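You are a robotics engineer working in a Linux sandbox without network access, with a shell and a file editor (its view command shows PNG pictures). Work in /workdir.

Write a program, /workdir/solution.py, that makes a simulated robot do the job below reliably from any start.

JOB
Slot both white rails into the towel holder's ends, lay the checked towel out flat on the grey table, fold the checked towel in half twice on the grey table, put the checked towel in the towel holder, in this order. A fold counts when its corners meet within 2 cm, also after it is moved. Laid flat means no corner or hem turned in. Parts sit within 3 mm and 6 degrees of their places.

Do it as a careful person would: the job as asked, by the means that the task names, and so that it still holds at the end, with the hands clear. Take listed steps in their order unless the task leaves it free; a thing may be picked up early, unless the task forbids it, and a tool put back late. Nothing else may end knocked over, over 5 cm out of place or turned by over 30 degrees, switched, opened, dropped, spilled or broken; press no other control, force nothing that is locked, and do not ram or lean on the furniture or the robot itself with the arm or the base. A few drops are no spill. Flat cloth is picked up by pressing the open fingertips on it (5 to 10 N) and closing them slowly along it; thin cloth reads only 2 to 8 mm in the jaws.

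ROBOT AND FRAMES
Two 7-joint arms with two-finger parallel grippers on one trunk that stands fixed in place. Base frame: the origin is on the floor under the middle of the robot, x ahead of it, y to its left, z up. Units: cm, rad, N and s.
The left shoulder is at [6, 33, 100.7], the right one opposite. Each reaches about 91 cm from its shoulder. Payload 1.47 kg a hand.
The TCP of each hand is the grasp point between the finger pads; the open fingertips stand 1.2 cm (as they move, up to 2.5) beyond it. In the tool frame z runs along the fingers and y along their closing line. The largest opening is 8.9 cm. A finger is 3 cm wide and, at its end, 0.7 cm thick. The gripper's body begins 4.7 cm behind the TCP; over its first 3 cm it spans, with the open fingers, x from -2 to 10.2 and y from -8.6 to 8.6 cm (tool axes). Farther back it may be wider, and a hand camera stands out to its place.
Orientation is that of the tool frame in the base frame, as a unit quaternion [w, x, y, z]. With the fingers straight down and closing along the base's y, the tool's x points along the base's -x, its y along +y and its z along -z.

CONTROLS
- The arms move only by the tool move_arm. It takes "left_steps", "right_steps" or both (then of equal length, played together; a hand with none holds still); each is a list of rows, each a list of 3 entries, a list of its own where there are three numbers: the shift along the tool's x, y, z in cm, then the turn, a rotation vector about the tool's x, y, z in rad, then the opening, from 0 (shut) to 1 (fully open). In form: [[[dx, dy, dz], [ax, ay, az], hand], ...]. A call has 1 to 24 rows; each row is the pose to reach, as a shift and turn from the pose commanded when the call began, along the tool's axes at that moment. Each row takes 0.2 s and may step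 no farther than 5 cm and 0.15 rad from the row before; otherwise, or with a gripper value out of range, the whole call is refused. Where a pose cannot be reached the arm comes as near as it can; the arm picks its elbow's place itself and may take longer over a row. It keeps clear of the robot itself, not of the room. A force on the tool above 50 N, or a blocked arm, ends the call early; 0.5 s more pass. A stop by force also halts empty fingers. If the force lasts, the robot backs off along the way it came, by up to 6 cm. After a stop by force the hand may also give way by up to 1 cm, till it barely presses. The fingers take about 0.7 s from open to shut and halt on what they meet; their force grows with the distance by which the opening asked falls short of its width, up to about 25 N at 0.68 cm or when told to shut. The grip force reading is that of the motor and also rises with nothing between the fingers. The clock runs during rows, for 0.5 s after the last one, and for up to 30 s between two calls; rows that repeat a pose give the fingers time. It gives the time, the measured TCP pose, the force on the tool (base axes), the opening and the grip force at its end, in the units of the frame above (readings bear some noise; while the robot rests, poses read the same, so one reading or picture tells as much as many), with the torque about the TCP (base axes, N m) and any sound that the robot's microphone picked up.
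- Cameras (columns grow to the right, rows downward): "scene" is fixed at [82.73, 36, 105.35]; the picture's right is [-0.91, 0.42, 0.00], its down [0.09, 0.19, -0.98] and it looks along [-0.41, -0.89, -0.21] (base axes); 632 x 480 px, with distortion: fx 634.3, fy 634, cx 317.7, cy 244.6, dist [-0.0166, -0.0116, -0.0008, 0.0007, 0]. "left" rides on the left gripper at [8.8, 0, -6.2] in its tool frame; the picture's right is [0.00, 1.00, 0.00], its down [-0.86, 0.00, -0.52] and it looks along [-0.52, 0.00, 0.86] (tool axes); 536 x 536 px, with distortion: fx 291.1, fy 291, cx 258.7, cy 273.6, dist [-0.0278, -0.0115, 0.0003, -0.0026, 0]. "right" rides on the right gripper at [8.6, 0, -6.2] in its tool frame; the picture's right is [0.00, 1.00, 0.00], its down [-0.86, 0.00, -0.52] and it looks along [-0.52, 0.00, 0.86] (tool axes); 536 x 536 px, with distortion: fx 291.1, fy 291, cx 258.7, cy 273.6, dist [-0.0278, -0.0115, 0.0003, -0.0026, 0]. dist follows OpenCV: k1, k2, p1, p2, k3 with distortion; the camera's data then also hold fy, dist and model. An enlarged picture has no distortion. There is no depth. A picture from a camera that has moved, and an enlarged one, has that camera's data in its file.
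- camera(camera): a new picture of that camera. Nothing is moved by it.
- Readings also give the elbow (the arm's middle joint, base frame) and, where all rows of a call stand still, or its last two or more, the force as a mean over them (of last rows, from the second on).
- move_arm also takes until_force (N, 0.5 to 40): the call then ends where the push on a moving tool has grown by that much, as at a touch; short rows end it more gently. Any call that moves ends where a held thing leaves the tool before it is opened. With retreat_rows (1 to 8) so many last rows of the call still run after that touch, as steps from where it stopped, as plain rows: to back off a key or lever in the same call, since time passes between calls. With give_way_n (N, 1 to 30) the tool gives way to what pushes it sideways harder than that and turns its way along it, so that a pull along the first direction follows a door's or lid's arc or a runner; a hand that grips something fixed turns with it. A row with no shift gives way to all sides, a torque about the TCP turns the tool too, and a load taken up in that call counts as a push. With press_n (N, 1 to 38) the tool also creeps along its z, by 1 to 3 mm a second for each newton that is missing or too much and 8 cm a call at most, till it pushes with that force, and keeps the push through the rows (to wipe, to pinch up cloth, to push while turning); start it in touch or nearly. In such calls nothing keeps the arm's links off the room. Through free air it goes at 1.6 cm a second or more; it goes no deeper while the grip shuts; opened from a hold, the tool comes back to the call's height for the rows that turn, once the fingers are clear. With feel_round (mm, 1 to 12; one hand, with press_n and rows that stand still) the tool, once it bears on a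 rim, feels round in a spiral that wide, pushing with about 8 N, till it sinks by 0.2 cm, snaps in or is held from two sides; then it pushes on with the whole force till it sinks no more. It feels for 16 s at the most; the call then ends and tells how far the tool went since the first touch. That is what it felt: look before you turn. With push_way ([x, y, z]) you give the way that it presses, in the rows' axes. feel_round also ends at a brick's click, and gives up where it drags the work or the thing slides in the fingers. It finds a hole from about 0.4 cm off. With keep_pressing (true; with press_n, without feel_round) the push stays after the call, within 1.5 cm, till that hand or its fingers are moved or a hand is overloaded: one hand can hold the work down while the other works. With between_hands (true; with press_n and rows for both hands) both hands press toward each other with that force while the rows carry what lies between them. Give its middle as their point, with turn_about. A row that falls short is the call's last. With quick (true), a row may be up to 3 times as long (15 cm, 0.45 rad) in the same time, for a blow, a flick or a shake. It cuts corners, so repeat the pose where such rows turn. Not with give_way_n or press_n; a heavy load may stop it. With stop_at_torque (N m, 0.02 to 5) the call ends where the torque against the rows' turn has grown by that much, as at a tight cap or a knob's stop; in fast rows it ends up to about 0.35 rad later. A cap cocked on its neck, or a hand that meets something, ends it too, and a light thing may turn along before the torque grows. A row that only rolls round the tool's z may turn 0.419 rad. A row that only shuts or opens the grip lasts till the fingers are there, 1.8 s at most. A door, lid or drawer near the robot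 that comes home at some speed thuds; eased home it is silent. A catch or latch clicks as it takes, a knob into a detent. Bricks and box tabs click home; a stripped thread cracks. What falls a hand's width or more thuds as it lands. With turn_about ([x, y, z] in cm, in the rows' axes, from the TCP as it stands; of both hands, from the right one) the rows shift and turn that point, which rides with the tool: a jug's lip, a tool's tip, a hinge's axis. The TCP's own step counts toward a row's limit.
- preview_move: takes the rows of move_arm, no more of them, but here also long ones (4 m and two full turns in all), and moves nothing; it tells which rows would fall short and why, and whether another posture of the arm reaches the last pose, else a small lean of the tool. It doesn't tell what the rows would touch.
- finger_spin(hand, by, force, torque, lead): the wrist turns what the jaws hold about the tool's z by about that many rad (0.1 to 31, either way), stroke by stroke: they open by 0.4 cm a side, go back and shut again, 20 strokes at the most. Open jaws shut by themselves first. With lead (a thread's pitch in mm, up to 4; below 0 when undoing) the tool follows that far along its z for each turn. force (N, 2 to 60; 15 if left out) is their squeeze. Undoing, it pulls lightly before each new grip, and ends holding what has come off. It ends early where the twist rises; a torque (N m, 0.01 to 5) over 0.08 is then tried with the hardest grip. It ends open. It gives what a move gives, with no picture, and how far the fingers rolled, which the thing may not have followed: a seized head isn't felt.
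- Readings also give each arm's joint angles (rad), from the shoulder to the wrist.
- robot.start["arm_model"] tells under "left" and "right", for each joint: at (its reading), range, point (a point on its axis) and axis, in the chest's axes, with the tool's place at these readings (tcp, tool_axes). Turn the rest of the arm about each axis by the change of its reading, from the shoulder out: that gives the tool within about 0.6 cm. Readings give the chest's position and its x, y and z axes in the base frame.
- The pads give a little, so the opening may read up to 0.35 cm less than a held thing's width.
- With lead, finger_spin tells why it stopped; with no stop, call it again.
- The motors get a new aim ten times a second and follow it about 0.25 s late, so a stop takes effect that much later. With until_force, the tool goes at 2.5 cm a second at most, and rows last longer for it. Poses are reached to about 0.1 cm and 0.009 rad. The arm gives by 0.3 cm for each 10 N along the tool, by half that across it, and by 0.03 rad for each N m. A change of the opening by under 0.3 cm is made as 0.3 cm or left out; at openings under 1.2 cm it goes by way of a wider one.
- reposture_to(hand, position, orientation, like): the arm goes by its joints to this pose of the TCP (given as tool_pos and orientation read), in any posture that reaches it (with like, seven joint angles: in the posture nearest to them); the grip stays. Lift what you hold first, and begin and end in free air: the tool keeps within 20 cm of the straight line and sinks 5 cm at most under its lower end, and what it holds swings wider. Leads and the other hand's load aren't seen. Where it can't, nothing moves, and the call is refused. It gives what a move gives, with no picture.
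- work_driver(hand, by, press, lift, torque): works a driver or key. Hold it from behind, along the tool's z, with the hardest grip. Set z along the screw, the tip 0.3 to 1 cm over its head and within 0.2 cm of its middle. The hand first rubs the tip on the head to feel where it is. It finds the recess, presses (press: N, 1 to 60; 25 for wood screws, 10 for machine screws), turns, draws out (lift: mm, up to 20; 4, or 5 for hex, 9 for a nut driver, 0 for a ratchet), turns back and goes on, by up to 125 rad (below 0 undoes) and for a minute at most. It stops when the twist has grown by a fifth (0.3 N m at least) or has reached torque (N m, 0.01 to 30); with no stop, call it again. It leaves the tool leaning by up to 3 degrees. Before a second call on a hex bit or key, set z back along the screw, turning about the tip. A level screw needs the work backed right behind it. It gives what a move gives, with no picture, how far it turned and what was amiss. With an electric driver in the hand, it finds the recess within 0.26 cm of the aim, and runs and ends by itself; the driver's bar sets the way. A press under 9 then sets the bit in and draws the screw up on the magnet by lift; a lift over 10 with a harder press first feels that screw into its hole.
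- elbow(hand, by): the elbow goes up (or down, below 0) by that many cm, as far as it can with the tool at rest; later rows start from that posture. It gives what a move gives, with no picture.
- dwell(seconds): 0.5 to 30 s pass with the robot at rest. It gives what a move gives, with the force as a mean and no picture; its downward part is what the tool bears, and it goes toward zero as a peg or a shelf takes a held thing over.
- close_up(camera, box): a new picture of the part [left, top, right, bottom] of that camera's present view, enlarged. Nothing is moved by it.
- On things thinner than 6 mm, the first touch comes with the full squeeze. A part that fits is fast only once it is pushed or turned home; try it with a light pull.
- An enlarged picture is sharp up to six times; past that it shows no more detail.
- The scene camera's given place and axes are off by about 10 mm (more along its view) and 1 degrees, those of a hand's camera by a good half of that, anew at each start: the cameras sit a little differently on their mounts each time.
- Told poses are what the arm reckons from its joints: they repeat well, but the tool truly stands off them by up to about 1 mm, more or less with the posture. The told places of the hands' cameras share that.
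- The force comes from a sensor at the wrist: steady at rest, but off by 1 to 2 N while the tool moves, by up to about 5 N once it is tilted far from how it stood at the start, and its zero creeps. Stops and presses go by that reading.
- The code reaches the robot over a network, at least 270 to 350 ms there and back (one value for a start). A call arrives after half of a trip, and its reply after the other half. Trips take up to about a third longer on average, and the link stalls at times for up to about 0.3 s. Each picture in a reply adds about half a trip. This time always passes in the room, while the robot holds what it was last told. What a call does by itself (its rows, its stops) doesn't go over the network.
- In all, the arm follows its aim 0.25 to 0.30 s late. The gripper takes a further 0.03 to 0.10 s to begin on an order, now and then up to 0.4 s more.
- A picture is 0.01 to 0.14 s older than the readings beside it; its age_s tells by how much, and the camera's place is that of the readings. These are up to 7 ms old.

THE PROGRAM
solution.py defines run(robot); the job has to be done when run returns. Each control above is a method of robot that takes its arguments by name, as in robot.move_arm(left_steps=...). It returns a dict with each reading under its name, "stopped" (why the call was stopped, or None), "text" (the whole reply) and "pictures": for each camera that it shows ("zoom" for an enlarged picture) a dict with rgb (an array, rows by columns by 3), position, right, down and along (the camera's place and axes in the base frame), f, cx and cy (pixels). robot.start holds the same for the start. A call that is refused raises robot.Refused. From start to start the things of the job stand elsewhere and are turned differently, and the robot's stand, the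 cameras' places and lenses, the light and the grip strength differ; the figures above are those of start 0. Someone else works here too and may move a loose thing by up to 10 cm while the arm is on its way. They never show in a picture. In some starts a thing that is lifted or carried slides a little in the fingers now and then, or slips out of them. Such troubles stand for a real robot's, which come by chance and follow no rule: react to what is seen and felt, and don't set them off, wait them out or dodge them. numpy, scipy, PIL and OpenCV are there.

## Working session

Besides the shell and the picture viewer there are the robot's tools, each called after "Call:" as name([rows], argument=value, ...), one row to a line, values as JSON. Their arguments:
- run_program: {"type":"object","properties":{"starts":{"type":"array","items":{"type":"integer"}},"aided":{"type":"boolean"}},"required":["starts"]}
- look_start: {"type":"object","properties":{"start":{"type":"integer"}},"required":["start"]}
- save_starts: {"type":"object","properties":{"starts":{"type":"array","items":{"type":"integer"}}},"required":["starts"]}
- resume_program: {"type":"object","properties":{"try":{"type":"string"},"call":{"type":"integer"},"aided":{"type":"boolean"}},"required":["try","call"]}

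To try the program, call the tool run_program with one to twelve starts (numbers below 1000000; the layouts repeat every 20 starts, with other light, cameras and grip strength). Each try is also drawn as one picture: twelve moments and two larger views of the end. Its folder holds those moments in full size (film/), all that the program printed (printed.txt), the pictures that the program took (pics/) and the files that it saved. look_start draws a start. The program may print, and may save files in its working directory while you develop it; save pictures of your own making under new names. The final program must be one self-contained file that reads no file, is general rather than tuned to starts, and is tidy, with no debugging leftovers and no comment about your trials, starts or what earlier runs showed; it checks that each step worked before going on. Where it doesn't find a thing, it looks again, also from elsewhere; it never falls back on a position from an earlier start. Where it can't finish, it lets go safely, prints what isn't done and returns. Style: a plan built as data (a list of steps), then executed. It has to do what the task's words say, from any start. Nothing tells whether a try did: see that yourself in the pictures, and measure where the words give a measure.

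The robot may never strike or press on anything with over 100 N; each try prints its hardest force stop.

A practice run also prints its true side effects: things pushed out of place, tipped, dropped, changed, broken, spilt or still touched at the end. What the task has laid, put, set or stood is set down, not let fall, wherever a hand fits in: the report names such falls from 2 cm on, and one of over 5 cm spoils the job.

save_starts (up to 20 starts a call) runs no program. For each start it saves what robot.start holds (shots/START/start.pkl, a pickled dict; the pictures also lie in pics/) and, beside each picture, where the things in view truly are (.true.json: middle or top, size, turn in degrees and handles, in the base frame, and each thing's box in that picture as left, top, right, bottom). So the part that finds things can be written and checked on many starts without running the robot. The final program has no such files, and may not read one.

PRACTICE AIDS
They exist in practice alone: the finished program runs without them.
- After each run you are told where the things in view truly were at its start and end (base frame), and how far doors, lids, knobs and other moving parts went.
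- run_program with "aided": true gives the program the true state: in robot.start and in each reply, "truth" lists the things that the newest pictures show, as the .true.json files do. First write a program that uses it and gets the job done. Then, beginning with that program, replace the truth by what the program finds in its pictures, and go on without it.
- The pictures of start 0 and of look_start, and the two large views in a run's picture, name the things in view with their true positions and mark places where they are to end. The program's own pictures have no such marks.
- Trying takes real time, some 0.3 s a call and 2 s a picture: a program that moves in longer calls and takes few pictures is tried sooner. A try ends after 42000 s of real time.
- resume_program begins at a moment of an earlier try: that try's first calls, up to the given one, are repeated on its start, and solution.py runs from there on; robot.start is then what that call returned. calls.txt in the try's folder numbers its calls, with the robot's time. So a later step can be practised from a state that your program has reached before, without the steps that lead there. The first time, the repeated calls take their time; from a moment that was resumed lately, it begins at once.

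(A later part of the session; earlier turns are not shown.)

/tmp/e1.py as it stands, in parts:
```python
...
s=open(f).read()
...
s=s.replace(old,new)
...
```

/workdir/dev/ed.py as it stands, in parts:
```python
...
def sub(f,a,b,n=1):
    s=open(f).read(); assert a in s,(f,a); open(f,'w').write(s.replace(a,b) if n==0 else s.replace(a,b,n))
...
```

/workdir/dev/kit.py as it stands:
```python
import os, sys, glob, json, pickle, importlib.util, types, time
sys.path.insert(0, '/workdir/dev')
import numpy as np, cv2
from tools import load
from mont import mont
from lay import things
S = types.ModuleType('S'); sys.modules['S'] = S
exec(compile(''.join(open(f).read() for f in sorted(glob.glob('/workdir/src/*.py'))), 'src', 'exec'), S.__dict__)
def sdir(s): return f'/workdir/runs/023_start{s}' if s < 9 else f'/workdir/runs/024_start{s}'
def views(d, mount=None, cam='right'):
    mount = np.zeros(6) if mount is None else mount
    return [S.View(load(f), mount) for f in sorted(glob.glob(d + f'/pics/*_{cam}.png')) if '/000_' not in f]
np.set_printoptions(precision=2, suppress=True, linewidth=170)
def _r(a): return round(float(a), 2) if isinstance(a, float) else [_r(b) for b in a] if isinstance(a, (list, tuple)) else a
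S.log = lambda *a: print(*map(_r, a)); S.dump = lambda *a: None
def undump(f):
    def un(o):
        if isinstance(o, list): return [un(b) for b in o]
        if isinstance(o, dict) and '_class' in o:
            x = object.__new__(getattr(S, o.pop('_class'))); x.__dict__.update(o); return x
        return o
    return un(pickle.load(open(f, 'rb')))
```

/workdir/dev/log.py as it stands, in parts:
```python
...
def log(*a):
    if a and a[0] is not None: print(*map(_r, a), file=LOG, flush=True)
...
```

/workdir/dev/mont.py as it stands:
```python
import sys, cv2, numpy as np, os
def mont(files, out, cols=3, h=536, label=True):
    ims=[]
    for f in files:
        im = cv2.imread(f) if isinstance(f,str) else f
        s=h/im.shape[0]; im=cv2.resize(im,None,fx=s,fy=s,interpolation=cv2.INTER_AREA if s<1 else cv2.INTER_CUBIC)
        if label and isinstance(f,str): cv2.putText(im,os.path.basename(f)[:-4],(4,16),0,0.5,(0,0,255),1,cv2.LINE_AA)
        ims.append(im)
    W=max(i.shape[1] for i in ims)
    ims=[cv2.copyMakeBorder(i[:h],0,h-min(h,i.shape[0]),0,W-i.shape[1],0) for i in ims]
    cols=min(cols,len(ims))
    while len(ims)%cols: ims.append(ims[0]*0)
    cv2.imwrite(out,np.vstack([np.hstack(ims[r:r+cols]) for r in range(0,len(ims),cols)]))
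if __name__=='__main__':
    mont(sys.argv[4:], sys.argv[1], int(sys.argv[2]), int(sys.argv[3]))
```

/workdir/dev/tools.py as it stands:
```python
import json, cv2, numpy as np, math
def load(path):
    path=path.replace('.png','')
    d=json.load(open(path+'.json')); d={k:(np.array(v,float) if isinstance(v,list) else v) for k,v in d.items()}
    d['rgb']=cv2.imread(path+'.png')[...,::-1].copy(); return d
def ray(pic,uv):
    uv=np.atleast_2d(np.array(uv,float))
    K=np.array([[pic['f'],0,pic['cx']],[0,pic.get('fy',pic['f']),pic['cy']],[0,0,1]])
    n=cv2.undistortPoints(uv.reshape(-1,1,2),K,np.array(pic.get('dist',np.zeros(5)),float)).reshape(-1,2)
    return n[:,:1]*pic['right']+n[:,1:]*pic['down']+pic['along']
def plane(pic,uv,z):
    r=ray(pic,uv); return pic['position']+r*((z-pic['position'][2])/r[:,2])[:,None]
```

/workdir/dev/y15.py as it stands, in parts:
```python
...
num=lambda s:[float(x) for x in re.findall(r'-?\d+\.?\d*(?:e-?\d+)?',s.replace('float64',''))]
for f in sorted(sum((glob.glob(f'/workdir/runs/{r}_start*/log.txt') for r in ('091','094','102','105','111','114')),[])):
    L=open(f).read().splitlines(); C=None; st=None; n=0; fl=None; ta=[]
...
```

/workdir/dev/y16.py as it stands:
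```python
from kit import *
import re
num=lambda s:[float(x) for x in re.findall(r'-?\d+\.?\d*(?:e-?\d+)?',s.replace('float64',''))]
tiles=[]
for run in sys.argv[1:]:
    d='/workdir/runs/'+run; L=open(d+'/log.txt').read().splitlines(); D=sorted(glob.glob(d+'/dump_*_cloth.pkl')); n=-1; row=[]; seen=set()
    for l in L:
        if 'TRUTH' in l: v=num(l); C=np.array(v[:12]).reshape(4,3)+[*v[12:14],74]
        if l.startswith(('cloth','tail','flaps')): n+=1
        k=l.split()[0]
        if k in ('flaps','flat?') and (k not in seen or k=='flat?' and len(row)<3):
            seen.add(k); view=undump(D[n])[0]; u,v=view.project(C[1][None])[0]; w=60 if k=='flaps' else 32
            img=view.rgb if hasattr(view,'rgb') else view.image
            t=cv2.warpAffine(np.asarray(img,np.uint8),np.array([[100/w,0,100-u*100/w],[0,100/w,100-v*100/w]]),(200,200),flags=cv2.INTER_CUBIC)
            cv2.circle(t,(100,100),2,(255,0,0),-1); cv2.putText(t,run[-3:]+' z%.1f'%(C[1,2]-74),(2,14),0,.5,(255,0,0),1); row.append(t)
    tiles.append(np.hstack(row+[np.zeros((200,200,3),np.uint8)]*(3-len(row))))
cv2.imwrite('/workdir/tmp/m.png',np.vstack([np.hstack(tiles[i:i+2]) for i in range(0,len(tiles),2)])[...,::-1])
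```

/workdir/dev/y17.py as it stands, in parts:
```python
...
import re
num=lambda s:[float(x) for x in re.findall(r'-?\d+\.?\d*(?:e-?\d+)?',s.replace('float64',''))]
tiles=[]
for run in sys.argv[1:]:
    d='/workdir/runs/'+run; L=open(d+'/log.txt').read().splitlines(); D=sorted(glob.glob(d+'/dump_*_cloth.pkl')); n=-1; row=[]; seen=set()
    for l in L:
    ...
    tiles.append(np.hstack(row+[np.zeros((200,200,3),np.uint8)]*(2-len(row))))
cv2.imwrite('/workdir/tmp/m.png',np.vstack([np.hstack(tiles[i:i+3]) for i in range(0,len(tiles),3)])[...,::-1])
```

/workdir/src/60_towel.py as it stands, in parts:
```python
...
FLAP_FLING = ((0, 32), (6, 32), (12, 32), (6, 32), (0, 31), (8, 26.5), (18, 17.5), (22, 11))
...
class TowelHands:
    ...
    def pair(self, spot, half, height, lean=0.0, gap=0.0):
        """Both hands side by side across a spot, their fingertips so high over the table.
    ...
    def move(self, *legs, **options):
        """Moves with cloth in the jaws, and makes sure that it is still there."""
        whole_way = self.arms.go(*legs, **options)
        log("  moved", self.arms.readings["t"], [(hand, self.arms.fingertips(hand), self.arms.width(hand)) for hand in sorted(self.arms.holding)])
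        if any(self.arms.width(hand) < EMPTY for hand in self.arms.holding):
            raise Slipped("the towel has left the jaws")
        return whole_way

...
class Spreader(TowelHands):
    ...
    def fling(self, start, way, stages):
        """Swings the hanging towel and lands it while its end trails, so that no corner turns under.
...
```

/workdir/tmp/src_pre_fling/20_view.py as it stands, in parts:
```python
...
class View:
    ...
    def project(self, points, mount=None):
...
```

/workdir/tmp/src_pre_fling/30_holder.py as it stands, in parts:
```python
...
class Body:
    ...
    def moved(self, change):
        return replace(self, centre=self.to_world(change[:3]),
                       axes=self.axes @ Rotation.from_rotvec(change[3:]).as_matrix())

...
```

Call:
run_program(starts=[404,405,406,407,408,409,410,411,413,414,417,419], aided=true)

```text
start 404: the program ran to its end; ended at 181 s after 65 calls; force stops 0; side effects: none; picture: runs/115_start404/film.png
truly, at the start (base frame, cm): towel holder middle [43.1, -46.6, 76.5], turned 74.0 degrees; white rail middle [42.1, -50.1, 76.9], turned 164.0 degrees; white rail middle [44.1, -43.1, 76.9], turned 164.0 degrees; checked towel middle [46.0, -5.1, 76.3], its own corners [[36.2, -6.8, 74.1], [42.9, -14.6, 74.9], [59.2, 3.3, 74.1], [40.2, -8.6, 78.7]], 18% lying open; grey table top [58.5, -18.0, 74.0], turned 90.0 degrees; towel holder top [43.1, -46.6, 74.8], turned 74.0 degrees
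truly, at the end (base frame, cm): towel holder middle [43.1, -46.6, 76.5], turned 74.0 degrees; white rail middle [42.1, -50.1, 76.9], turned 164.0 degrees; white rail middle [44.1, -43.1, 76.9], turned 164.0 degrees; checked towel middle [55.3, -2.8, 75.3], its own corners [[32.0, -5.0, 74.7], [39.4, -8.7, 74.1], [70.5, 7.4, 74.1], [54.0, 1.4, 74.1]], 27% lying open; grey table top [58.5, -18.0, 74.0], turned 90.0 degrees
Could not take it by a hem: no corner lies next to the held one.
time

start 405: the program ran to its end; ended at 216 s after 76 calls; force stops 0; side effects: glass towel is still touched; picture: runs/115_start405/film.png
truly, at the start (base frame, cm): towel holder middle [48.4, -42.4, 76.5], turned 83.0 degrees; white rail middle [48.0, -46.0, 76.9], turned 173.0 degrees; white rail middle [48.8, -38.9, 76.9], turned 173.0 degrees; checked towel middle [56.0, -10.1, 76.3], its own corners [[46.2, -11.8, 74.1], [52.9, -19.6, 74.9], [69.2, -1.7, 74.1], [50.2, -13.6, 78.7]], 18% lying open; grey table top [68.5, -23.0, 74.0], turned 90.0 degrees; towel holder top [48.4, -42.4, 74.8], turned 83.0 degrees; laundry tub middle [70.9, 23.9, 78.2], turned -114.0 degrees
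truly, at the end (base frame, cm): towel holder middle [48.4, -42.4, 76.5], turned 83.0 degrees; white rail middle [48.0, -46.0, 76.9], turned 173.0 degrees; white rail middle [48.8, -38.9, 76.9], turned 173.0 degrees; checked towel middle [39.8, -3.7, 75.5], its own corners [[42.7, -19.4, 74.1], [48.8, -11.4, 74.1], [39.3, 17.6, 83.8], [51.9, 3.1, 74.1]], 32% lying open; grey table top [68.5, -23.0, 74.0], turned 90.0 degrees; towel holder top [48.4, -42.4, 74.8], turned 83.0 degrees; laundry tub middle [70.9, 23.9, 78.2], turned -114.0 degrees
Could not take it by a hem: stopped in row 4 (right hand): the held thing left the tool; the commanded pose is now the measured one.
time

start 406: the program ran to its end; ended at 261 s after 93 calls; force stops 0; side effects: none; picture: runs/115_start406/film.png
truly, at the start (base frame, cm): towel holder middle [47.6, -45.7, 76.5], turned 161.0 degrees; white rail middle [51.0, -46.9, 76.9], turned -109.0 degrees; white rail middle [44.2, -44.5, 76.9], turned -109.0 degrees; checked towel middle [46.0, -10.2, 76.3], its own corners [[36.2, -11.8, 74.1], [42.9, -19.6, 74.9], [59.2, -1.7, 74.1], [40.2, -13.6, 78.7]], 18% lying open; grey table top [58.5, -23.0, 74.0], turned 90.0 degrees; towel holder top [47.6, -45.7, 74.8], turned 161.0 degrees; laundry tub middle [58.3, 28.5, 78.2], turned -65.0 degrees
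truly, at the end (base frame, cm): towel holder middle [47.6, -45.7, 76.5], turned 161.0 degrees; white rail middle [51.0, -46.9, 76.9], turned -109.0 degrees; white rail middle [44.2, -44.5, 76.9], turned -109.0 degrees; checked towel middle [31.0, -12.6, 74.7], its own corners [[48.1, -17.5, 74.5], [50.4, -7.1, 74.1], [27.5, 6.8, 74.4], [28.3, -20.2, 74.7]], 43% lying open; grey table top [58.5, -23.0, 74.0], turned 90.0 degrees; towel holder top [47.6, -45.7, 74.8], turned 161.0 degrees; laundry tub middle [58.3, 28.5, 78.2], turned -65.0 degrees
done

start 407: the program ran to its end; ended at 182 s after 65 calls; force stops 0; side effects: glass towel is still touched; picture: runs/115_start407/film.png
truly, at the start (base frame, cm): towel holder middle [59.2, -48.1, 76.5], turned -143.0 degrees; white rail middle [62.1, -45.9, 76.9], turned -53.0 degrees; white rail middle [56.3, -50.2, 76.9], turned -53.0 degrees; checked towel middle [61.0, -10.1, 76.3], its own corners [[51.2, -11.8, 74.1], [57.9, -19.6, 74.9], [74.2, -1.7, 74.1], [55.2, -13.6, 78.7]], 18% lying open; grey table top [73.5, -23.0, 74.0], turned 90.0 degrees; towel holder top [59.2, -48.1, 74.8], turned -143.0 degrees
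truly, at the end (base frame, cm): towel holder middle [59.2, -48.1, 76.5], turned -143.0 degrees; white rail middle [62.1, -45.9, 76.9], turned -53.0 degrees; white rail middle [56.3, -50.2, 76.9], turned -53.0 degrees; checked towel middle [39.3, -4.7, 75.1], its own corners [[37.8, -26.4, 74.2], [43.2, -15.1, 74.1], [40.1, 17.9, 83.9], [52.1, -0.3, 74.2]], 39% lying open; grey table top [73.5, -23.0, 74.0], turned 90.0 degrees; towel holder top [59.2, -48.1, 74.8], turned -143.0 degrees
Could not take it by a hem: stopped in row 4 (right hand): the held thing left the tool; the commanded pose is now the measured one.
time

start 408: the program ran to its end; ended at 195 s after 65 calls; force stops 0; side effects: none; picture: runs/115_start408/film.png
truly, at the start (base frame, cm): towel holder middle [55.4, -29.6, 76.5], turned -128.0 degrees; white rail middle [57.6, -26.7, 76.9], turned -38.0 degrees; white rail middle [53.2, -32.4, 76.9], turned -38.0 degrees; checked towel middle [61.0, -0.1, 76.3], its own corners [[51.2, -1.8, 74.1], [57.9, -9.6, 74.9], [74.2, 8.3, 74.1], [55.2, -3.6, 78.7]], 18% lying open; grey table top [73.5, -13.0, 74.0], turned 90.0 degrees; towel holder top [55.4, -29.6, 74.8], turned -128.0 degrees
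truly, at the end (base frame, cm): towel holder middle [55.4, -29.6, 76.5], turned -128.0 degrees; white rail middle [57.6, -26.7, 76.9], turned -38.0 degrees; white rail middle [53.2, -32.4, 76.9], turned -38.0 degrees; checked towel middle [60.3, 5.0, 75.3], its own corners [[39.7, 14.1, 74.5], [50.5, 14.4, 75.6], [84.0, 2.3, 74.2], [67.6, 5.7, 74.1]], 32% lying open; grey table top [73.5, -13.0, 74.0], turned 90.0 degrees; towel holder top [55.4, -29.6, 74.8], turned -128.0 degrees
Could not take it by a hem: no corner lies next to the held one.
time

start 409: the program ran to its end; ended at 198 s after 69 calls; force stops 0; side effects: none; picture: runs/115_start409/film.png
truly, at the start (base frame, cm): towel holder middle [41.6, -49.0, 76.5], turned -24.0 degrees; white rail middle [38.3, -47.6, 76.9], turned 66.0 degrees; white rail middle [44.9, -50.5, 76.9], turned 66.0 degrees; checked towel middle [46.0, -10.2, 76.3], its own corners [[36.2, -11.8, 74.1], [42.9, -19.6, 74.9], [59.2, -1.7, 74.1], [40.2, -13.6, 78.7]], 18% lying open; grey table top [58.5, -23.0, 74.0], turned 90.0 degrees; towel holder top [41.6, -49.0, 74.8], turned -24.0 degrees; laundry tub middle [59.1, 25.7, 78.2], turned -87.0 degrees
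truly, at the end (base frame, cm): towel holder middle [41.6, -49.0, 76.5], turned -24.0 degrees; white rail middle [38.3, -47.6, 76.9], turned 66.0 degrees; white rail middle [44.9, -50.5, 76.9], turned 66.0 degrees; checked towel middle [39.8, -6.9, 74.4], its own corners [[58.4, -26.1, 75.1], [62.7, 6.8, 74.1], [33.0, 10.2, 74.3], [31.9, -19.0, 74.3]], 77% lying open; grey table top [58.5, -23.0, 74.0], turned 90.0 degrees; towel holder top [41.6, -49.0, 74.8], turned -24.0 degrees
done

start 410: the program ran to its end; ended at 196 s after 69 calls; force stops 0; side effects: none; picture: runs/115_start410/film.png
truly, at the start (base frame, cm): towel holder middle [56.7, -55.3, 76.5], turned -102.0 degrees; white rail middle [57.5, -51.8, 76.9], turned -12.0 degrees; white rail middle [56.0, -58.8, 76.9], turned -12.0 degrees; checked towel middle [51.0, -20.2, 76.3], its own corners [[41.2, -21.8, 74.1], [47.9, -29.6, 74.9], [64.2, -11.7, 74.1], [45.2, -23.6, 78.7]], 18% lying open; grey table top [63.5, -33.0, 74.0], turned 90.0 degrees; towel holder top [56.7, -55.3, 74.8], turned -102.0 degrees
truly, at the end (base frame, cm): towel holder middle [56.7, -55.3, 76.5], turned -102.0 degrees; white rail middle [57.5, -51.8, 76.9], turned -12.0 degrees; white rail middle [56.0, -58.8, 76.9], turned -12.0 degrees; checked towel middle [42.6, -16.7, 74.3], its own corners [[64.3, -32.4, 74.1], [62.0, 1.0, 74.1], [33.7, 0.2, 74.1], [37.7, -31.7, 74.3]], 74% lying open; grey table top [63.5, -33.0, 74.0], turned 90.0 degrees
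done

start 411: the program ran to its end; ended at 201 s after 72 calls; force stops 0; side effects: none; picture: runs/115_start411/film.png
truly, at the start (base frame, cm): towel holder middle [55.1, -57.5, 76.5], turned 88.0 degrees; white rail middle [55.0, -61.1, 76.9], turned 178.0 degrees; white rail middle [55.2, -53.9, 76.9], turned 178.0 degrees; checked towel middle [56.0, -20.1, 76.3], its own corners [[46.2, -21.8, 74.1], [52.9, -29.6, 74.9], [69.2, -11.7, 74.1], [50.2, -23.6, 78.7]], 18% lying open; grey table top [68.5, -33.0, 74.0], turned 90.0 degrees; towel holder top [55.1, -57.5, 74.8], turned 88.0 degrees
truly, at the end (base frame, cm): towel holder middle [55.1, -57.5, 76.5], turned 88.0 degrees; white rail middle [55.0, -61.1, 76.9], turned 178.0 degrees; white rail middle [55.2, -53.9, 76.9], turned 178.0 degrees; checked towel middle [39.9, -18.7, 74.7], its own corners [[36.2, -34.9, 79.4], [53.6, -21.7, 74.1], [36.6, 8.4, 74.9], [47.3, -14.9, 74.1]], 30% lying open; grey table top [68.5, -33.0, 74.0], turned 90.0 degrees
Could not take it by a hem: no corner lies next to the held one.
time

start 413: the program ran to its end; ended at 183 s after 63 calls; force stops 0; side effects: none; picture: runs/115_start413/film.png
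truly, at the start (base frame, cm): towel holder middle [47.0, -60.3, 76.5], turned 171.0 degrees; white rail middle [50.6, -60.9, 76.9], turned -99.0 degrees; white rail middle [43.5, -59.7, 76.9], turned -99.0 degrees; checked towel middle [46.0, -25.1, 76.3], its own corners [[36.2, -26.8, 74.1], [42.9, -34.6, 74.9], [59.2, -16.7, 74.1], [40.2, -28.6, 78.7]], 18% lying open; grey table top [58.5, -38.0, 74.0], turned 90.0 degrees; towel holder top [47.0, -60.3, 74.8], turned 171.0 degrees; laundry tub middle [54.3, 8.7, 78.2], turned -79.0 degrees
truly, at the end (base frame, cm): towel holder middle [47.0, -60.3, 76.5], turned 171.0 degrees; white rail middle [50.6, -60.9, 76.9], turned -99.0 degrees; white rail middle [43.5, -59.7, 76.9], turned -99.0 degrees; checked towel middle [51.2, -25.4, 75.2], its own corners [[31.8, -26.0, 74.1], [43.3, -26.7, 74.4], [62.9, -23.6, 75.2], [51.8, -20.1, 76.0]], 29% lying open; grey table top [58.5, -38.0, 74.0], turned 90.0 degrees; towel holder top [47.0, -60.3, 74.8], turned 171.0 degrees
Could not take it by a hem: no corner lies next to the held one.
time

start 414: the program ran to its end; ended at 221 s after 77 calls; force stops 0; side effects: none; picture: runs/115_start414/film.png
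truly, at the start (base frame, cm): towel holder middle [48.7, -38.6, 76.5], turned -20.0 degrees; white rail middle [45.3, -37.4, 76.9], turned 70.0 degrees; white rail middle [52.1, -39.8, 76.9], turned 70.0 degrees; checked towel middle [51.0, -5.2, 76.3], its own corners [[41.2, -6.8, 74.1], [47.9, -14.6, 74.9], [64.2, 3.3, 74.1], [45.2, -8.6, 78.7]], 18% lying open; grey table top [63.5, -18.0, 74.0], turned 90.0 degrees; towel holder top [48.7, -38.6, 74.8], turned -20.0 degrees
truly, at the end (base frame, cm): towel holder middle [48.7, -38.6, 76.5], turned -20.0 degrees; white rail middle [45.3, -37.4, 76.9], turned 70.0 degrees; white rail middle [52.1, -39.8, 76.9], turned 70.0 degrees; checked towel middle [41.2, 1.1, 74.3], its own corners [[60.2, -18.4, 74.1], [63.1, 14.7, 74.2], [34.9, 15.6, 74.2], [33.7, -9.7, 74.2]], 75% lying open; grey table top [63.5, -18.0, 74.0], turned 90.0 degrees; towel holder top [48.7, -38.6, 74.8], turned -20.0 degrees
done

start 417: the program ran to its end; ended at 205 s after 72 calls; force stops 0; side effects: none; picture: runs/115_start417/film.png
truly, at the start (base frame, cm): towel holder middle [52.0, -41.1, 76.5], turned 90.0 degrees; white rail middle [52.0, -44.7, 76.9], turned -180.0 degrees; white rail middle [51.9, -37.5, 76.9], turned -180.0 degrees; checked towel middle [46.0, -5.2, 76.3], its own corners [[36.2, -6.8, 74.1], [42.9, -14.6, 74.9], [59.2, 3.3, 74.1], [40.2, -8.6, 78.7]], 18% lying open; grey table top [58.5, -18.0, 74.0], turned 90.0 degrees; towel holder top [52.0, -41.1, 74.8], turned 90.0 degrees; laundry tub middle [52.3, 28.8, 78.2], turned -66.0 degrees
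truly, at the end (base frame, cm): towel holder middle [52.0, -41.1, 76.5], turned 90.0 degrees; white rail middle [52.0, -44.7, 76.9], turned -180.0 degrees; white rail middle [51.9, -37.5, 76.9], turned -180.0 degrees; checked towel middle [33.6, -12.8, 75.6], its own corners [[31.9, -27.2, 74.4], [45.7, -10.5, 74.1], [29.3, 6.4, 74.1], [40.9, -11.9, 79.1]], 28% lying open; grey table top [58.5, -18.0, 74.0], turned 90.0 degrees; towel holder top [52.0, -41.1, 74.8], turned 90.0 degrees; laundry tub middle [52.3, 28.8, 78.2], turned -66.0 degrees
done

start 419: the program ran to its end; ended at 263 s after 87 calls; force stops 0; side effects: none; picture: runs/115_start419/film.png
truly, at the start (base frame, cm): towel holder middle [47.1, -39.7, 76.5], turned -130.0 degrees; white rail middle [49.5, -36.9, 76.9], turned -40.0 degrees; white rail middle [44.8, -42.4, 76.9], turned -40.0 degrees; checked towel middle [51.0, -5.1, 76.3], its own corners [[41.2, -6.8, 74.1], [47.9, -14.6, 74.9], [64.2, 3.3, 74.1], [45.2, -8.6, 78.7]], 18% lying open; grey table top [63.5, -18.0, 74.0], turned 90.0 degrees; towel holder top [47.1, -39.7, 74.8], turned -130.0 degrees; teal t-shirt middle [65.6, -76.8, 77.6], its own corners (two of the hem, then the upper outer ends) [[67.0, -85.0, 74.6], [65.2, -78.1, 74.5], [76.0, -72.1, 74.5], [58.2, -82.5, 74.5]], the middle of its top edge [68.1, -69.0, 75.0], 19% lying open; laundry tub middle [66.5, -77.6, 78.2], turned -90.0 degrees
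truly, at the end (base frame, cm): towel holder middle [47.1, -39.7, 76.5], turned -130.0 degrees; white rail middle [49.5, -36.9, 76.9], turned -40.0 degrees; white rail middle [44.8, -42.4, 76.9], turned -40.0 degrees; checked towel middle [42.0, 0.0, 74.4], its own corners [[62.2, -18.1, 74.8], [63.5, 15.4, 74.1], [34.7, 13.2, 74.2], [32.9, -12.4, 74.2]], 75% lying open; grey table top [63.5, -18.0, 74.0], turned 90.0 degrees; towel holder top [47.1, -39.7, 74.8], turned -130.0 degrees; laundry tub middle [58.5, 35.0, 78.2], turned -79.0 degrees
done
```

```bash
cd /workdir; cp tmp/final_B.py solution.py; cd dev; sed -i "s/for r in ('091','094','102','105','111','114')/for r in __import__('sys').argv[1:]/" y15.py; python3 y15.py 115; python3 y16.py $(cd ../runs; ls -d 115_*) && echo ok
```

```text
115_start406 1 F t 229.4 taut [51.9 23.3] own1 gap 0.4 d (1.0 1.1) z 0.1 | own0 gap 0.0 d (2.9 9.6) z 0.5 | flap z 0.1
115_start409 1 F t 165.8 taut [51.8 28.7] own1 gap 0.3 d (-0.0 0.3) z 0.1 | own0 gap 0.2 d (-0.5 0.2) z 1.1 | flap z 0.1
115_start410 1 F t 161.4 taut [51.9 29.5] own1 gap 0.3 d (-0.2 0.4) z 0.1 | own0 gap 0.4 d (-0.1 -0.2) z 0.1 | flap z 0.1
115_start414 1 F t 185.3 taut [51.9 23.6] own1 gap 0.5 d (-0.7 0.0) z 0.2 | own0 gap 0.4 d (-0.3 -0.2) z 0.1 | flap z 0.3
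115_start417 1 F t 164.8 taut [51.5 23.1] own1 gap 1.4 d (-2.4 5.9) z 0.1 | own0 gap 0.7 d (2.0 -1.1) z 0.4 | flap z 0.1
115_start419 1 F t 227.7 taut [50.9 22. ] own1 gap 0.4 d (-0.1 0.3) z 0.1 | own0 gap 0.1 d (-0.2 0.0) z 0.8 | flap z 0.1
ok
```

```bash
cd /workdir/dev; cat > y18.py <<'EOF'
from kit import *
import re
num=lambda s:[float(x) for x in re.findall(r'-?\d+\.?\d*(?:e-?\d+)?',s.replace('float64',''))]
tiles=[]
for run in sys.argv[1:]:
    d='/workdir/runs/'+run; L=open(d+'/log.txt').read().splitlines(); D=sorted(glob.glob(d+'/dump_*_cloth.pkl')); n=-1
    for l in L:
        if 'TRUTH' in l: v=num(l); C=np.array(v[:12]).reshape(4,3)+[*v[12:14],74]
        if l.startswith('DASH'): h=np.array(num(l)[1:]).reshape(2,3); t0=num(l)[0]
        if l.startswith('at '):
            ax=(h[0]-h[1])[:2]; ax/=np.linalg.norm(ax); fw=np.array([ax[1],-ax[0]]); t0=num(l)[0]
            print(run,'hang',[(k,np.round([(C[k,:2]-h.mean(0)[:2])@fw,(C[k,:2]-h.mean(0)[:2])@ax,C[k,2]-74],1).tolist()) for k in (3,1)],end=' ')
        if l.startswith('flung'): print('took %.1f'%(num(l)[0]-t0),end=' ')
        if l.startswith(('cloth','tail','flaps')): n+=1
        if l.startswith('flaps'):
            print(re.sub(r'array|\s|[()]','',l)[:90])
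            view=undump(D[n])[0]; img=np.ascontiguousarray(np.asarray(view.rgb,np.uint8)).copy()
            for k in range(4):
                u,v=view.project(C[k][None])[0]; cv2.circle(img,(int(u),int(v)),3,(255,0,0),-1); cv2.putText(img,str(k),(int(u)+4,int(v)),0,.6,(0,0,255),2)
            t=img[40:440,60:460].copy(); cv2.putText(t,run[-3:],(2,20),0,.7,(255,0,0),2); tiles.append(t); break
tiles+=[np.zeros_like(tiles[0])]*(-len(tiles)%4)
cv2.imwrite('/workdir/tmp/m.png',np.vstack([np.hstack(tiles[i:i+4]) for i in range(0,len(tiles),4)])[...,::-1])
EOF
python3 y18.py $(cd ../runs; ls -d 115_*) && echo ok
```

```text
115_start404 hang [(3, [1.7, -1.0, 18.2]), (1, [-0.8, -9.1, 8.9])] took 3.1 flaps[[[-23.6,-7.9],2.39],[[-10.2,-7.7],3.73]]
115_start405 hang [(3, [2.6, 7.3, 8.9]), (1, [-0.5, -7.3, 7.4])] took 2.8 flaps[[[-4.8,10.],0.31],[[-5.1,-4.2],0.99],[[-22.4,14.2],2.6]]
115_start406 hang [(3, [2.3, 7.3, 9.0]), (1, [-3.9, -9.8, 10.9])] took 2.9 flaps[[[-5.6,8.7],0.28],[[-11.9,-11.2],2.35],[[-25.5,-11.],3.94],[[-24.5,-14.5],5.53],[[-2
115_start407 hang [(3, [1.9, 6.7, 8.3]), (1, [-3.6, -8.1, 8.8])] took 2.9 flaps[[[-5.1,6.9],0.21],[[-12.5,-14.4],1.6],[[-24.3,9.5],2.69],[[-25.9,-14.7],2.82],[[-22.
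115_start408 hang [(3, [1.8, 11.9, 7.3]), (1, [-1.5, -13.2, 11.9])] took 4.0 flaps[[[-9.3,21.4],1.6],[[-12.7,-12.3],2.83]]
115_start409 hang [(3, [1.8, 8.4, 8.1]), (1, [-1.7, -9.6, 11.1])] took 2.9 flaps[[[-2.4,9.2],0.26],[[-20.8,-13.9],1.82],[[-15.,-16.8],2.86]]
115_start410 hang [(3, [1.8, 11.1, 6.2]), (1, [-1.4, -9.5, 9.6])] took 2.8 flaps[[[-0.9,11.6],0.24],[[-22.2,10.6],2.27],[[-10.6,-6.2],3.49]]
115_start411 hang [(3, [1.3, 1.8, 9.8]), (1, [1.1, -5.8, 4.5])] took 3.2 flaps[[[-0.5,-2.],0.48],[[-6.9,5.8],4.91]]
115_start413 hang [(3, [1.5, 1.9, 12.4]), (1, [0.6, -8.3, 8.1])] took 2.9 flaps[[[-7.7,-5.4],1.13],[[-10.,-15.4],2.58],[[-19.9,-14.6],2.9]]
115_start414 hang [(3, [1.5, 7.6, 10.5]), (1, [-2.2, -11.0, 7.9])] took 3.9 flaps[[[-3.,9.4],0.26],[[-12.1,-5.7],3.09]]
115_start417 hang [(3, [0.9, 9.1, 9.4]), (1, [-2.2, -11.5, 9.9])] took 2.8 flaps[[[-8.6,11.],1.5]]
115_start419 hang [(3, [0.8, 5.6, 12.1]), (1, [-3.6, -10.8, 8.9])] took 3.4 flaps[[[-5.4,6.2],0.27],[[-24.5,-12.2],2.72],[[-13.9,-13.2],3.52]]
ok
```

View /workdir/tmp/m.png

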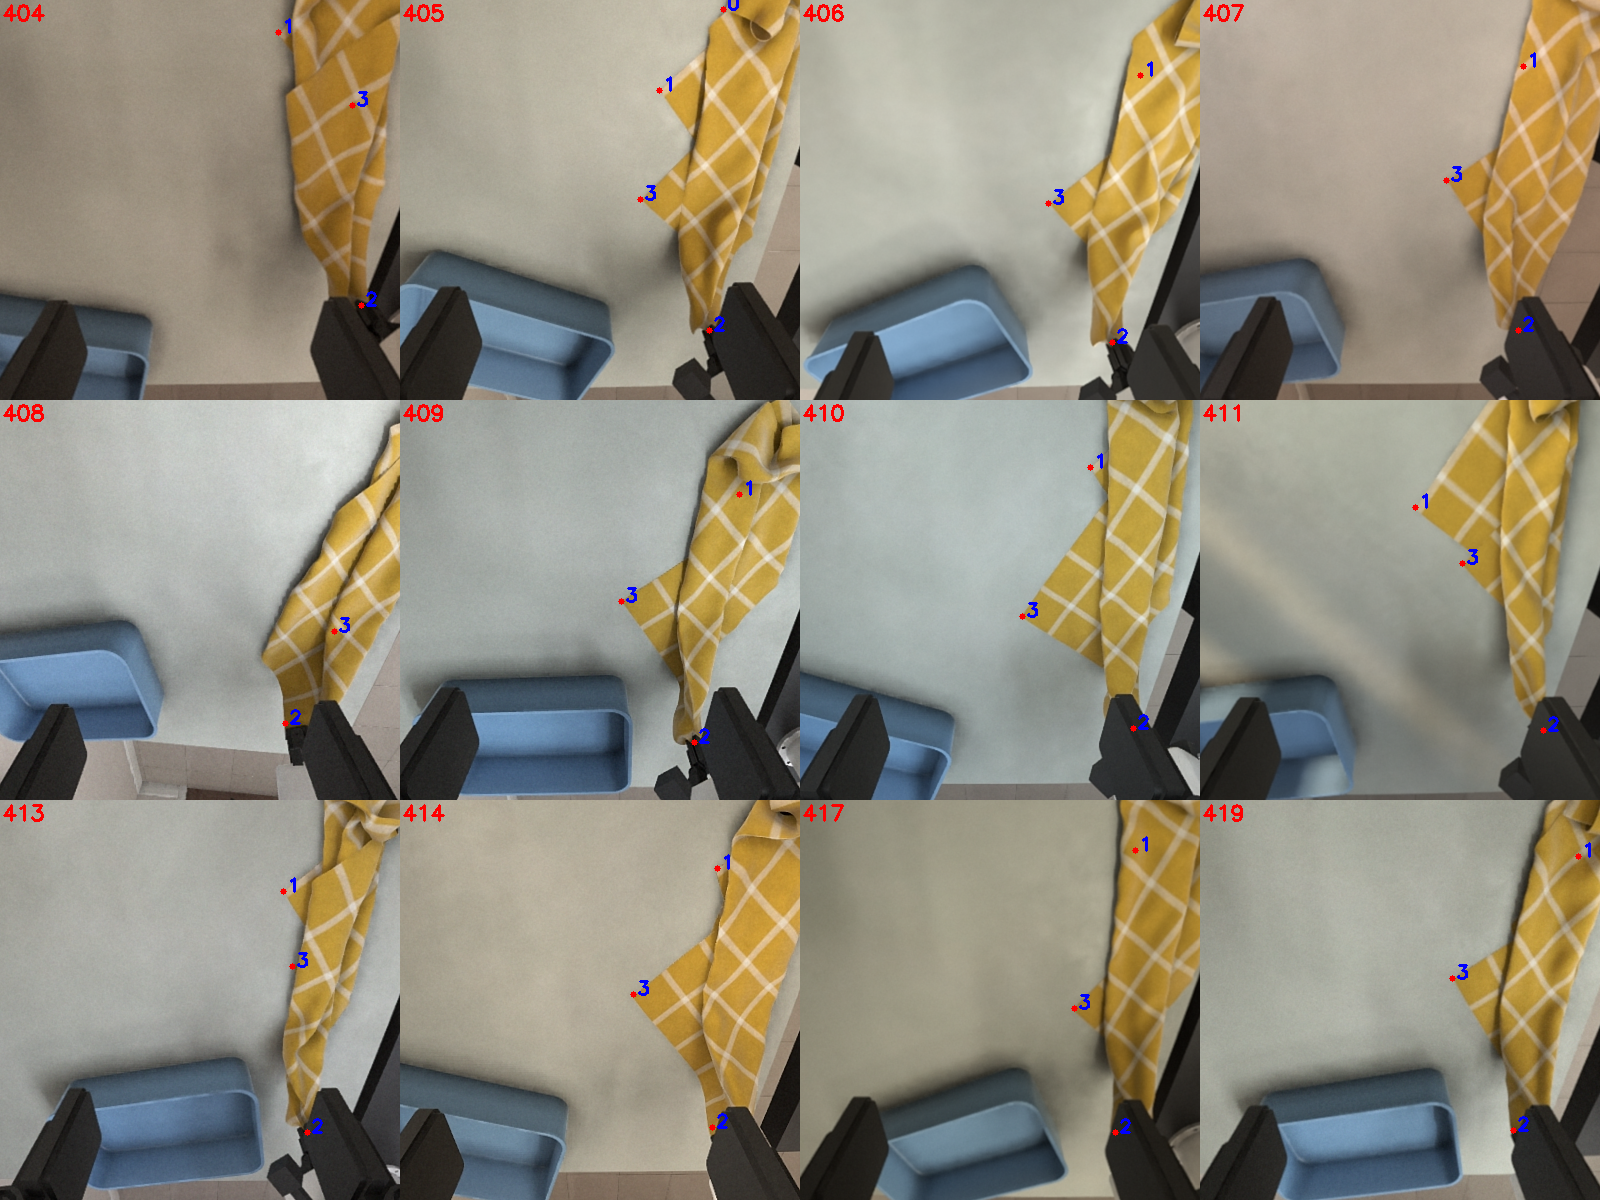

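```bash
cd /workdir; grep -n "FLING\|HEM_DROP\|def fling" -r src | head -20; sed -n '/def fling/,/^    def [a-z_]*(self.*hem/p' src/60_towel.py | head -150
```

```text
src/60_towel.py:8:CORNER_DROP, HEM_DROP = 52.0, 49.0
src/60_towel.py:12:FLAP_FLING = ((0, 32), (6, 32), (12, 32), (6, 32), (0, 31), (8, 26.5), (18, 17.5), (22, 11))
src/60_towel.py:13:HEM_FLING = ((0, 48), (4, 48), (15, 48), (19, 48), (12, 48), (5, 48), (0, 46.5), (12, 43.5), (21, 33.5), (25, 24))
src/60_towel.py:281:    def fling(self, start, way, stages):
src/60_towel.py:301:        self.fling(line.moved(6 * way), way, FLAP_FLING)
src/60_towel.py:333:        self.move(self.abreast(self.nearest(-24, self.half, CLOSEST_LOW) + 14, self.half, HEM_DROP), step=3, rest=1)
src/60_towel.py:342:        self.fling(lane.moved(start), 1, HEM_FLING)
    def fling(self, start, way, stages):
        """Swings the hanging towel and lands it while its end trails, so that no corner turns under.

        A stage is a way back from the start and a height.
        """
        ready, *stroke = [self.pair(start.moved(-back * way), self.half, height) for back, height in stages]
        self.move(ready, step=2.5, rest=3)
        self.arms.settle()
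        self.arms.dash(stroke)
        log("flung", self.arms.readings["t"])

    def lay_flaps(self, spot, way):
        """Lays the two corners that hang between the hands on the table, and frees the right hand.

        They point ahead (way 1) or back (-1), so that the one that ends the left hand's hem lies on top.
        """
        line = spot.moved(0, self.half - 24.5)
        self.move(self.pair(line.moved(8), self.half, 37), step=2.5, rest=1)
        self.arms.settle()
        self.swing(-9 * heading(line.angle), 4)
        self.fling(line.moved(6 * way), way, FLAP_FLING)
        with contextlib.suppress(OutOfReach):
            self.move({**self.tips("left", spot.at(-15 * way, 24), 12 - way), **self.tips("right", spot.at(-17 * way, -11), 2)}, step=2.5)
        self.release(["right"])

    def take_hem(self):
        """Stretches the diagonal, and then trades the right hand's corner for the one next to the left hand's.

        If only the other corner lies open, the left hand lets go, so that the work can start afresh from that one.
        """
        spot, way = self.lane.moved(self.nearest(-21, 11, CLOSEST_LOW) + 17), -1 if self.hem_near else 1

        def next_corner():
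            corners = self.glance(spot.at(2 * way, 3), 30).corners()
            log("flaps", [(np.round(spot.locate(c.tip), 1), c.flaw) for c in corners[:5]])
            found = [corner for corner in corners if corner.flaw < 4 and math.dist(spot.locate(corner.tip) * np.array([0.7, 1]), (2 * way, 9)) < 8.5]
            if not found and corners and corners[0].flaw < 1:
                self.move({"left": self.arms.shifted("left", [0, 0, TABLE_Z + 2 - self.arms.fingertips("left")[2]])}, step=2)
                self.release(["left"])
                self.hems = heading(spot.angle + 0.6 * way)
            return found

        self.half = self.tauten(spot.moved(-2))
        if self.half > TOWEL_WIDTH / 2:
            self.lay_flaps(spot, way)
            self.pinch_corner("right", next_corner, "no corner lies next to the held one")
            self.half = self.tauten(spot.moved(-2))
        if excess(self.half, TOWEL_WIDTH / 2 - 7, TOWEL_WIDTH / 2):
            raise Trouble("the corners in hand do not end one hem")

    def hang(self):
        """Lifts the towel clear by both hands and swings it out."""
        self.move(self.abreast(self.nearest(-24, self.half, CLOSEST_LOW) + 14, self.half, HEM_DROP), step=3, rest=1)
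        self.swing(-14 * heading(self.lane.angle))

    def lay_back(self):
        """Lays the towel down toward the robot, so that its free hem lies open; the rest piles up at the lane's near end."""
        half, lane = self.half, self.lane
        self.hang()
        start = self.farthest(half, 73)
        run = min(start - 20 - self.nearest(-26, half, CLOSEST_LOW), 36)
        self.fling(lane.moved(start), 1, HEM_FLING)
        self.move(self.abreast(start - 20 - run, half, min(38 - run, 24)), self.abreast(start - 20 - run + min(36 - run, 6), half, 2), step=2.5)
        self.release(HANDS)
        self.where, self.hems = lane.at(start - 14 - run / 2), left_of(heading(lane.angle))

    def drag(self, spot, half, distance):
        """Presses the closed fingertips on the cloth beside a spot, and draws it so far ahead."""
        def over(ahead, height, wider=0):
            return self.pair(spot.moved(ahead), half + wider, height)

        if max(self.distances(spot.moved(max(distance, 0)), half)) > LEANING_REACH:
            raise Missed("the towel cannot be drawn so far")
        self.turns = dict(CAMERAS_INWARD)
        self.arms.go(over(-5, 20, 3), over(0, 7), rest=1)
        self.descend(over(0, 0.4))
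        self.arms.go(*[over(ahead, 0.1) for ahead in [0, 0, *np.linspace(0, distance, min(8 + round(abs(distance)), 22))]], press_n=PRESS)
        log("dragged", [(hand, self.arms.fingertips(hand), self.arms.force(hand), self.arms.here(hand).lean) for hand in HANDS])
        self.raise_hands(HANDS)
        self.where = self.where + distance * heading(spot.angle)

    def farthest(self, half, reach):
        """The last place along the lane that keeps both hands within this reach of their shoulders."""
        return max(ahead for ahead in range(-20, 27) if max(self.distances(self.lane.moved(ahead), half)) < reach)

    def lay_away(self, aside):
        """Lays the towel down away from the robot, and undoes the pinches by opening the jaws while they press.

        aside is how far the middle between the hands lies to the left of the towel's.
        """
        def at(ahead, height, lean=0.0):
            return self.pair(self.lane.moved(ahead, aside), self.half, height, lean)

        start = self.nearest(-33, self.half, CLOSEST_HIGH)
        end = min(self.farthest(self.half, UPRIGHT_REACH - 2), max(start + 47, 15))
        self.move(at(start, 45), step=2, rest=3)
        self.move(at(start + 2, 42), at(start + 14, 36.5), at(end - 1, 3.2, 0.6), step=2.5)
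        self.arms.holding.clear()
        self.arms.go(at(end - 1.6, 0.6, 0.6), at(end, 0.5, 0.45), at(end, 0.4), step=0.8)
        self.unpinch(HANDS, PINCH_GAP + 0.5)
        self.where = self.lane.at(end - 19)

    def inset(self, cloth, hem, hand):
```

```bash
cd /workdir; diff -r tmp/src_pre_fling src; cat dev/h34.py; cat dev/build.sh
```

```text
diff -r tmp/src_pre_fling/60_towel.py src/60_towel.py
8c8
< CORNER_DROP, HEM_DROP = 52.0, 47.0
---
> CORNER_DROP, HEM_DROP = 52.0, 49.0
11a12,13
> FLAP_FLING = ((0, 32), (6, 32), (12, 32), (6, 32), (0, 31), (8, 26.5), (18, 17.5), (22, 11))
> HEM_FLING = ((0, 48), (4, 48), (15, 48), (19, 48), (12, 48), (5, 48), (0, 46.5), (12, 43.5), (21, 33.5), (25, 24))
278a281,291
>     def fling(self, start, way, stages):
>         """Swings the hanging towel and lands it while its end trails, so that no corner turns under.
> 
>         A stage is a way back from the start and a height.
>         """
>         ready, *stroke = [self.pair(start.moved(-back * way), self.half, height) for back, height in stages]
>         self.move(ready, step=2.5, rest=3)
>         self.arms.settle()
>         self.arms.dash(stroke)
>         log("flung", self.arms.readings["t"])
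> 
288,290c301
<         self.move(self.pair(line.moved(16 * way), self.half, 33), step=2, rest=2)
<         self.arms.settle()
<         self.move(*[self.pair(line.moved(ahead * way), self.half, height) for ahead, height in ((-5, 22), (-16, 11))], step=2.5)
---
>         self.fling(line.moved(6 * way), way, FLAP_FLING)
305c316
<             found = [corner for corner in corners if corner.flaw < 4 and math.dist(spot.locate(corner.tip) * np.array([0.7, 1]), (way, 9)) < 8.5]
---
>             found = [corner for corner in corners if corner.flaw < 4 and math.dist(spot.locate(corner.tip) * np.array([0.7, 1]), (2 * way, 9)) < 8.5]
322c333
<         self.move(self.abreast(self.nearest(-24, self.half, CLOSEST_LOW) + 14, self.half, HEM_DROP + 2), step=3, rest=1)
---
>         self.move(self.abreast(self.nearest(-24, self.half, CLOSEST_LOW) + 14, self.half, HEM_DROP), step=3, rest=1)
331,334c342,343
<         path = [(start - 20, 38), (start - 20 - run, 38 - run), (start - 20 - run + min(36 - run, 6), 2)]
<         self.move(self.abreast(start, half, HEM_DROP), step=2.5, rest=3)
<         self.arms.settle()
<         self.move(*[self.abreast(ahead, half, height) for ahead, height in path], step=2.5)
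---
>         self.fling(lane.moved(start), 1, HEM_FLING)
>         self.move(self.abreast(start - 20 - run, half, min(38 - run, 24)), self.abreast(start - 20 - run + min(36 - run, 6), half, 2), step=2.5)
336c345
<         self.where, self.hems = lane.at(start - 17 - run / 2), left_of(heading(lane.angle))
---
>         self.where, self.hems = lane.at(start - 14 - run / 2), left_of(heading(lane.angle))
diff -r tmp/src_pre_fling/70_folds.py src/70_folds.py
5c5
< RIDGE_SHIFTS = {"left": (-0.2, -0.6, 0.2), "right": (0.2, 0.55, -0.2)}
---
> RIDGE_SHIFTS = {"left": (-0.3,), "right": (0.2, 0.55, -0.2)}
75c75
<         """Pinches a ridge in both layers. If the lower one does not come along, or too much does, it tries a little beside.
---
>         """Pinches a ridge in both layers. If the lower one does not come along, or too much does, the right hand tries a little beside.
_begin = begin
def begin(step):
    t = _ARMS[0].readings['t']
    if t > 130 and 'a corner' in step.name or t > 260 and 'flat' not in step.name: raise SystemError('time')
    _begin(step)
_is_flat = Spreader.is_flat
def is_flat(self, slack):
    _is_flat(self, slack)
    raise SystemError('done')
Spreader.is_flat = is_flat
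_dash = Arms.dash
def dash(self, legs):
    log('DASH', self.readings['t'], [self.fingertips(h) for h in HANDS]); truth('scene'); log('at', self.readings['t'])
    _dash(self, legs)
Arms.dash = dash
def run(robot):
    arms = Arms(robot)
    plan = [s for s in make_plan(arms) if 'rail' not in s.name]
    try:
        print([s.name for s in execute(plan, arms)])
    except SystemError as e: print(e)
#!/bin/bash
# build.sh [dev files appended] | final
cd /workdir
if [ "$1" == final ]; then cat src/*.py | grep -v -E '^\s*(log|dump|truth)\(' > solution.py; else cat src/*.py dev/log.py $@ > solution.py; fi
python3 -c "import ast;ast.parse(open('solution.py').read())"; date
```

```bash
cd /workdir; PYTHONPATH=dev python3 - <<'E'
from ed import *
f='src/60_towel.py'
sub(f,"FLAP_FLING = ((0, 32), (6, 32), (12, 32), (6, 32), (0, 31), (8, 26.5), (18, 17.5), (22, 11))","FLAP_FLING = ((0, 29.5), (6, 29.5), (12, 29.5), (6, 29.5), (0, 28), (8, 23.5), (18, 15), (23, 11))")
sub(f,"        self.fling(line.moved(6 * way), way, FLAP_FLING)\n","        self.fling(line.moved(14 * way), way, FLAP_FLING)\n        self.move(self.pair(line.moved(-16 * way), self.half, 11), step=2.5)\n")
E
grep -n "FLAP_FLING" -A1 src/60_towel.py; bash dev/build.sh dev/h34.py
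```

```text
12:FLAP_FLING = ((0, 29.5), (6, 29.5), (12, 29.5), (6, 29.5), (0, 28), (8, 23.5), (18, 15), (23, 11))
13-HEM_FLING = ((0, 48), (4, 48), (15, 48), (19, 48), (12, 48), (5, 48), (0, 46.5), (12, 43.5), (21, 33.5), (25, 24))
--
301:        self.fling(line.moved(14 * way), way, FLAP_FLING)
302-        self.move(self.pair(line.moved(-16 * way), self.half, 11), step=2.5)
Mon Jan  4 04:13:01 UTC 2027
```

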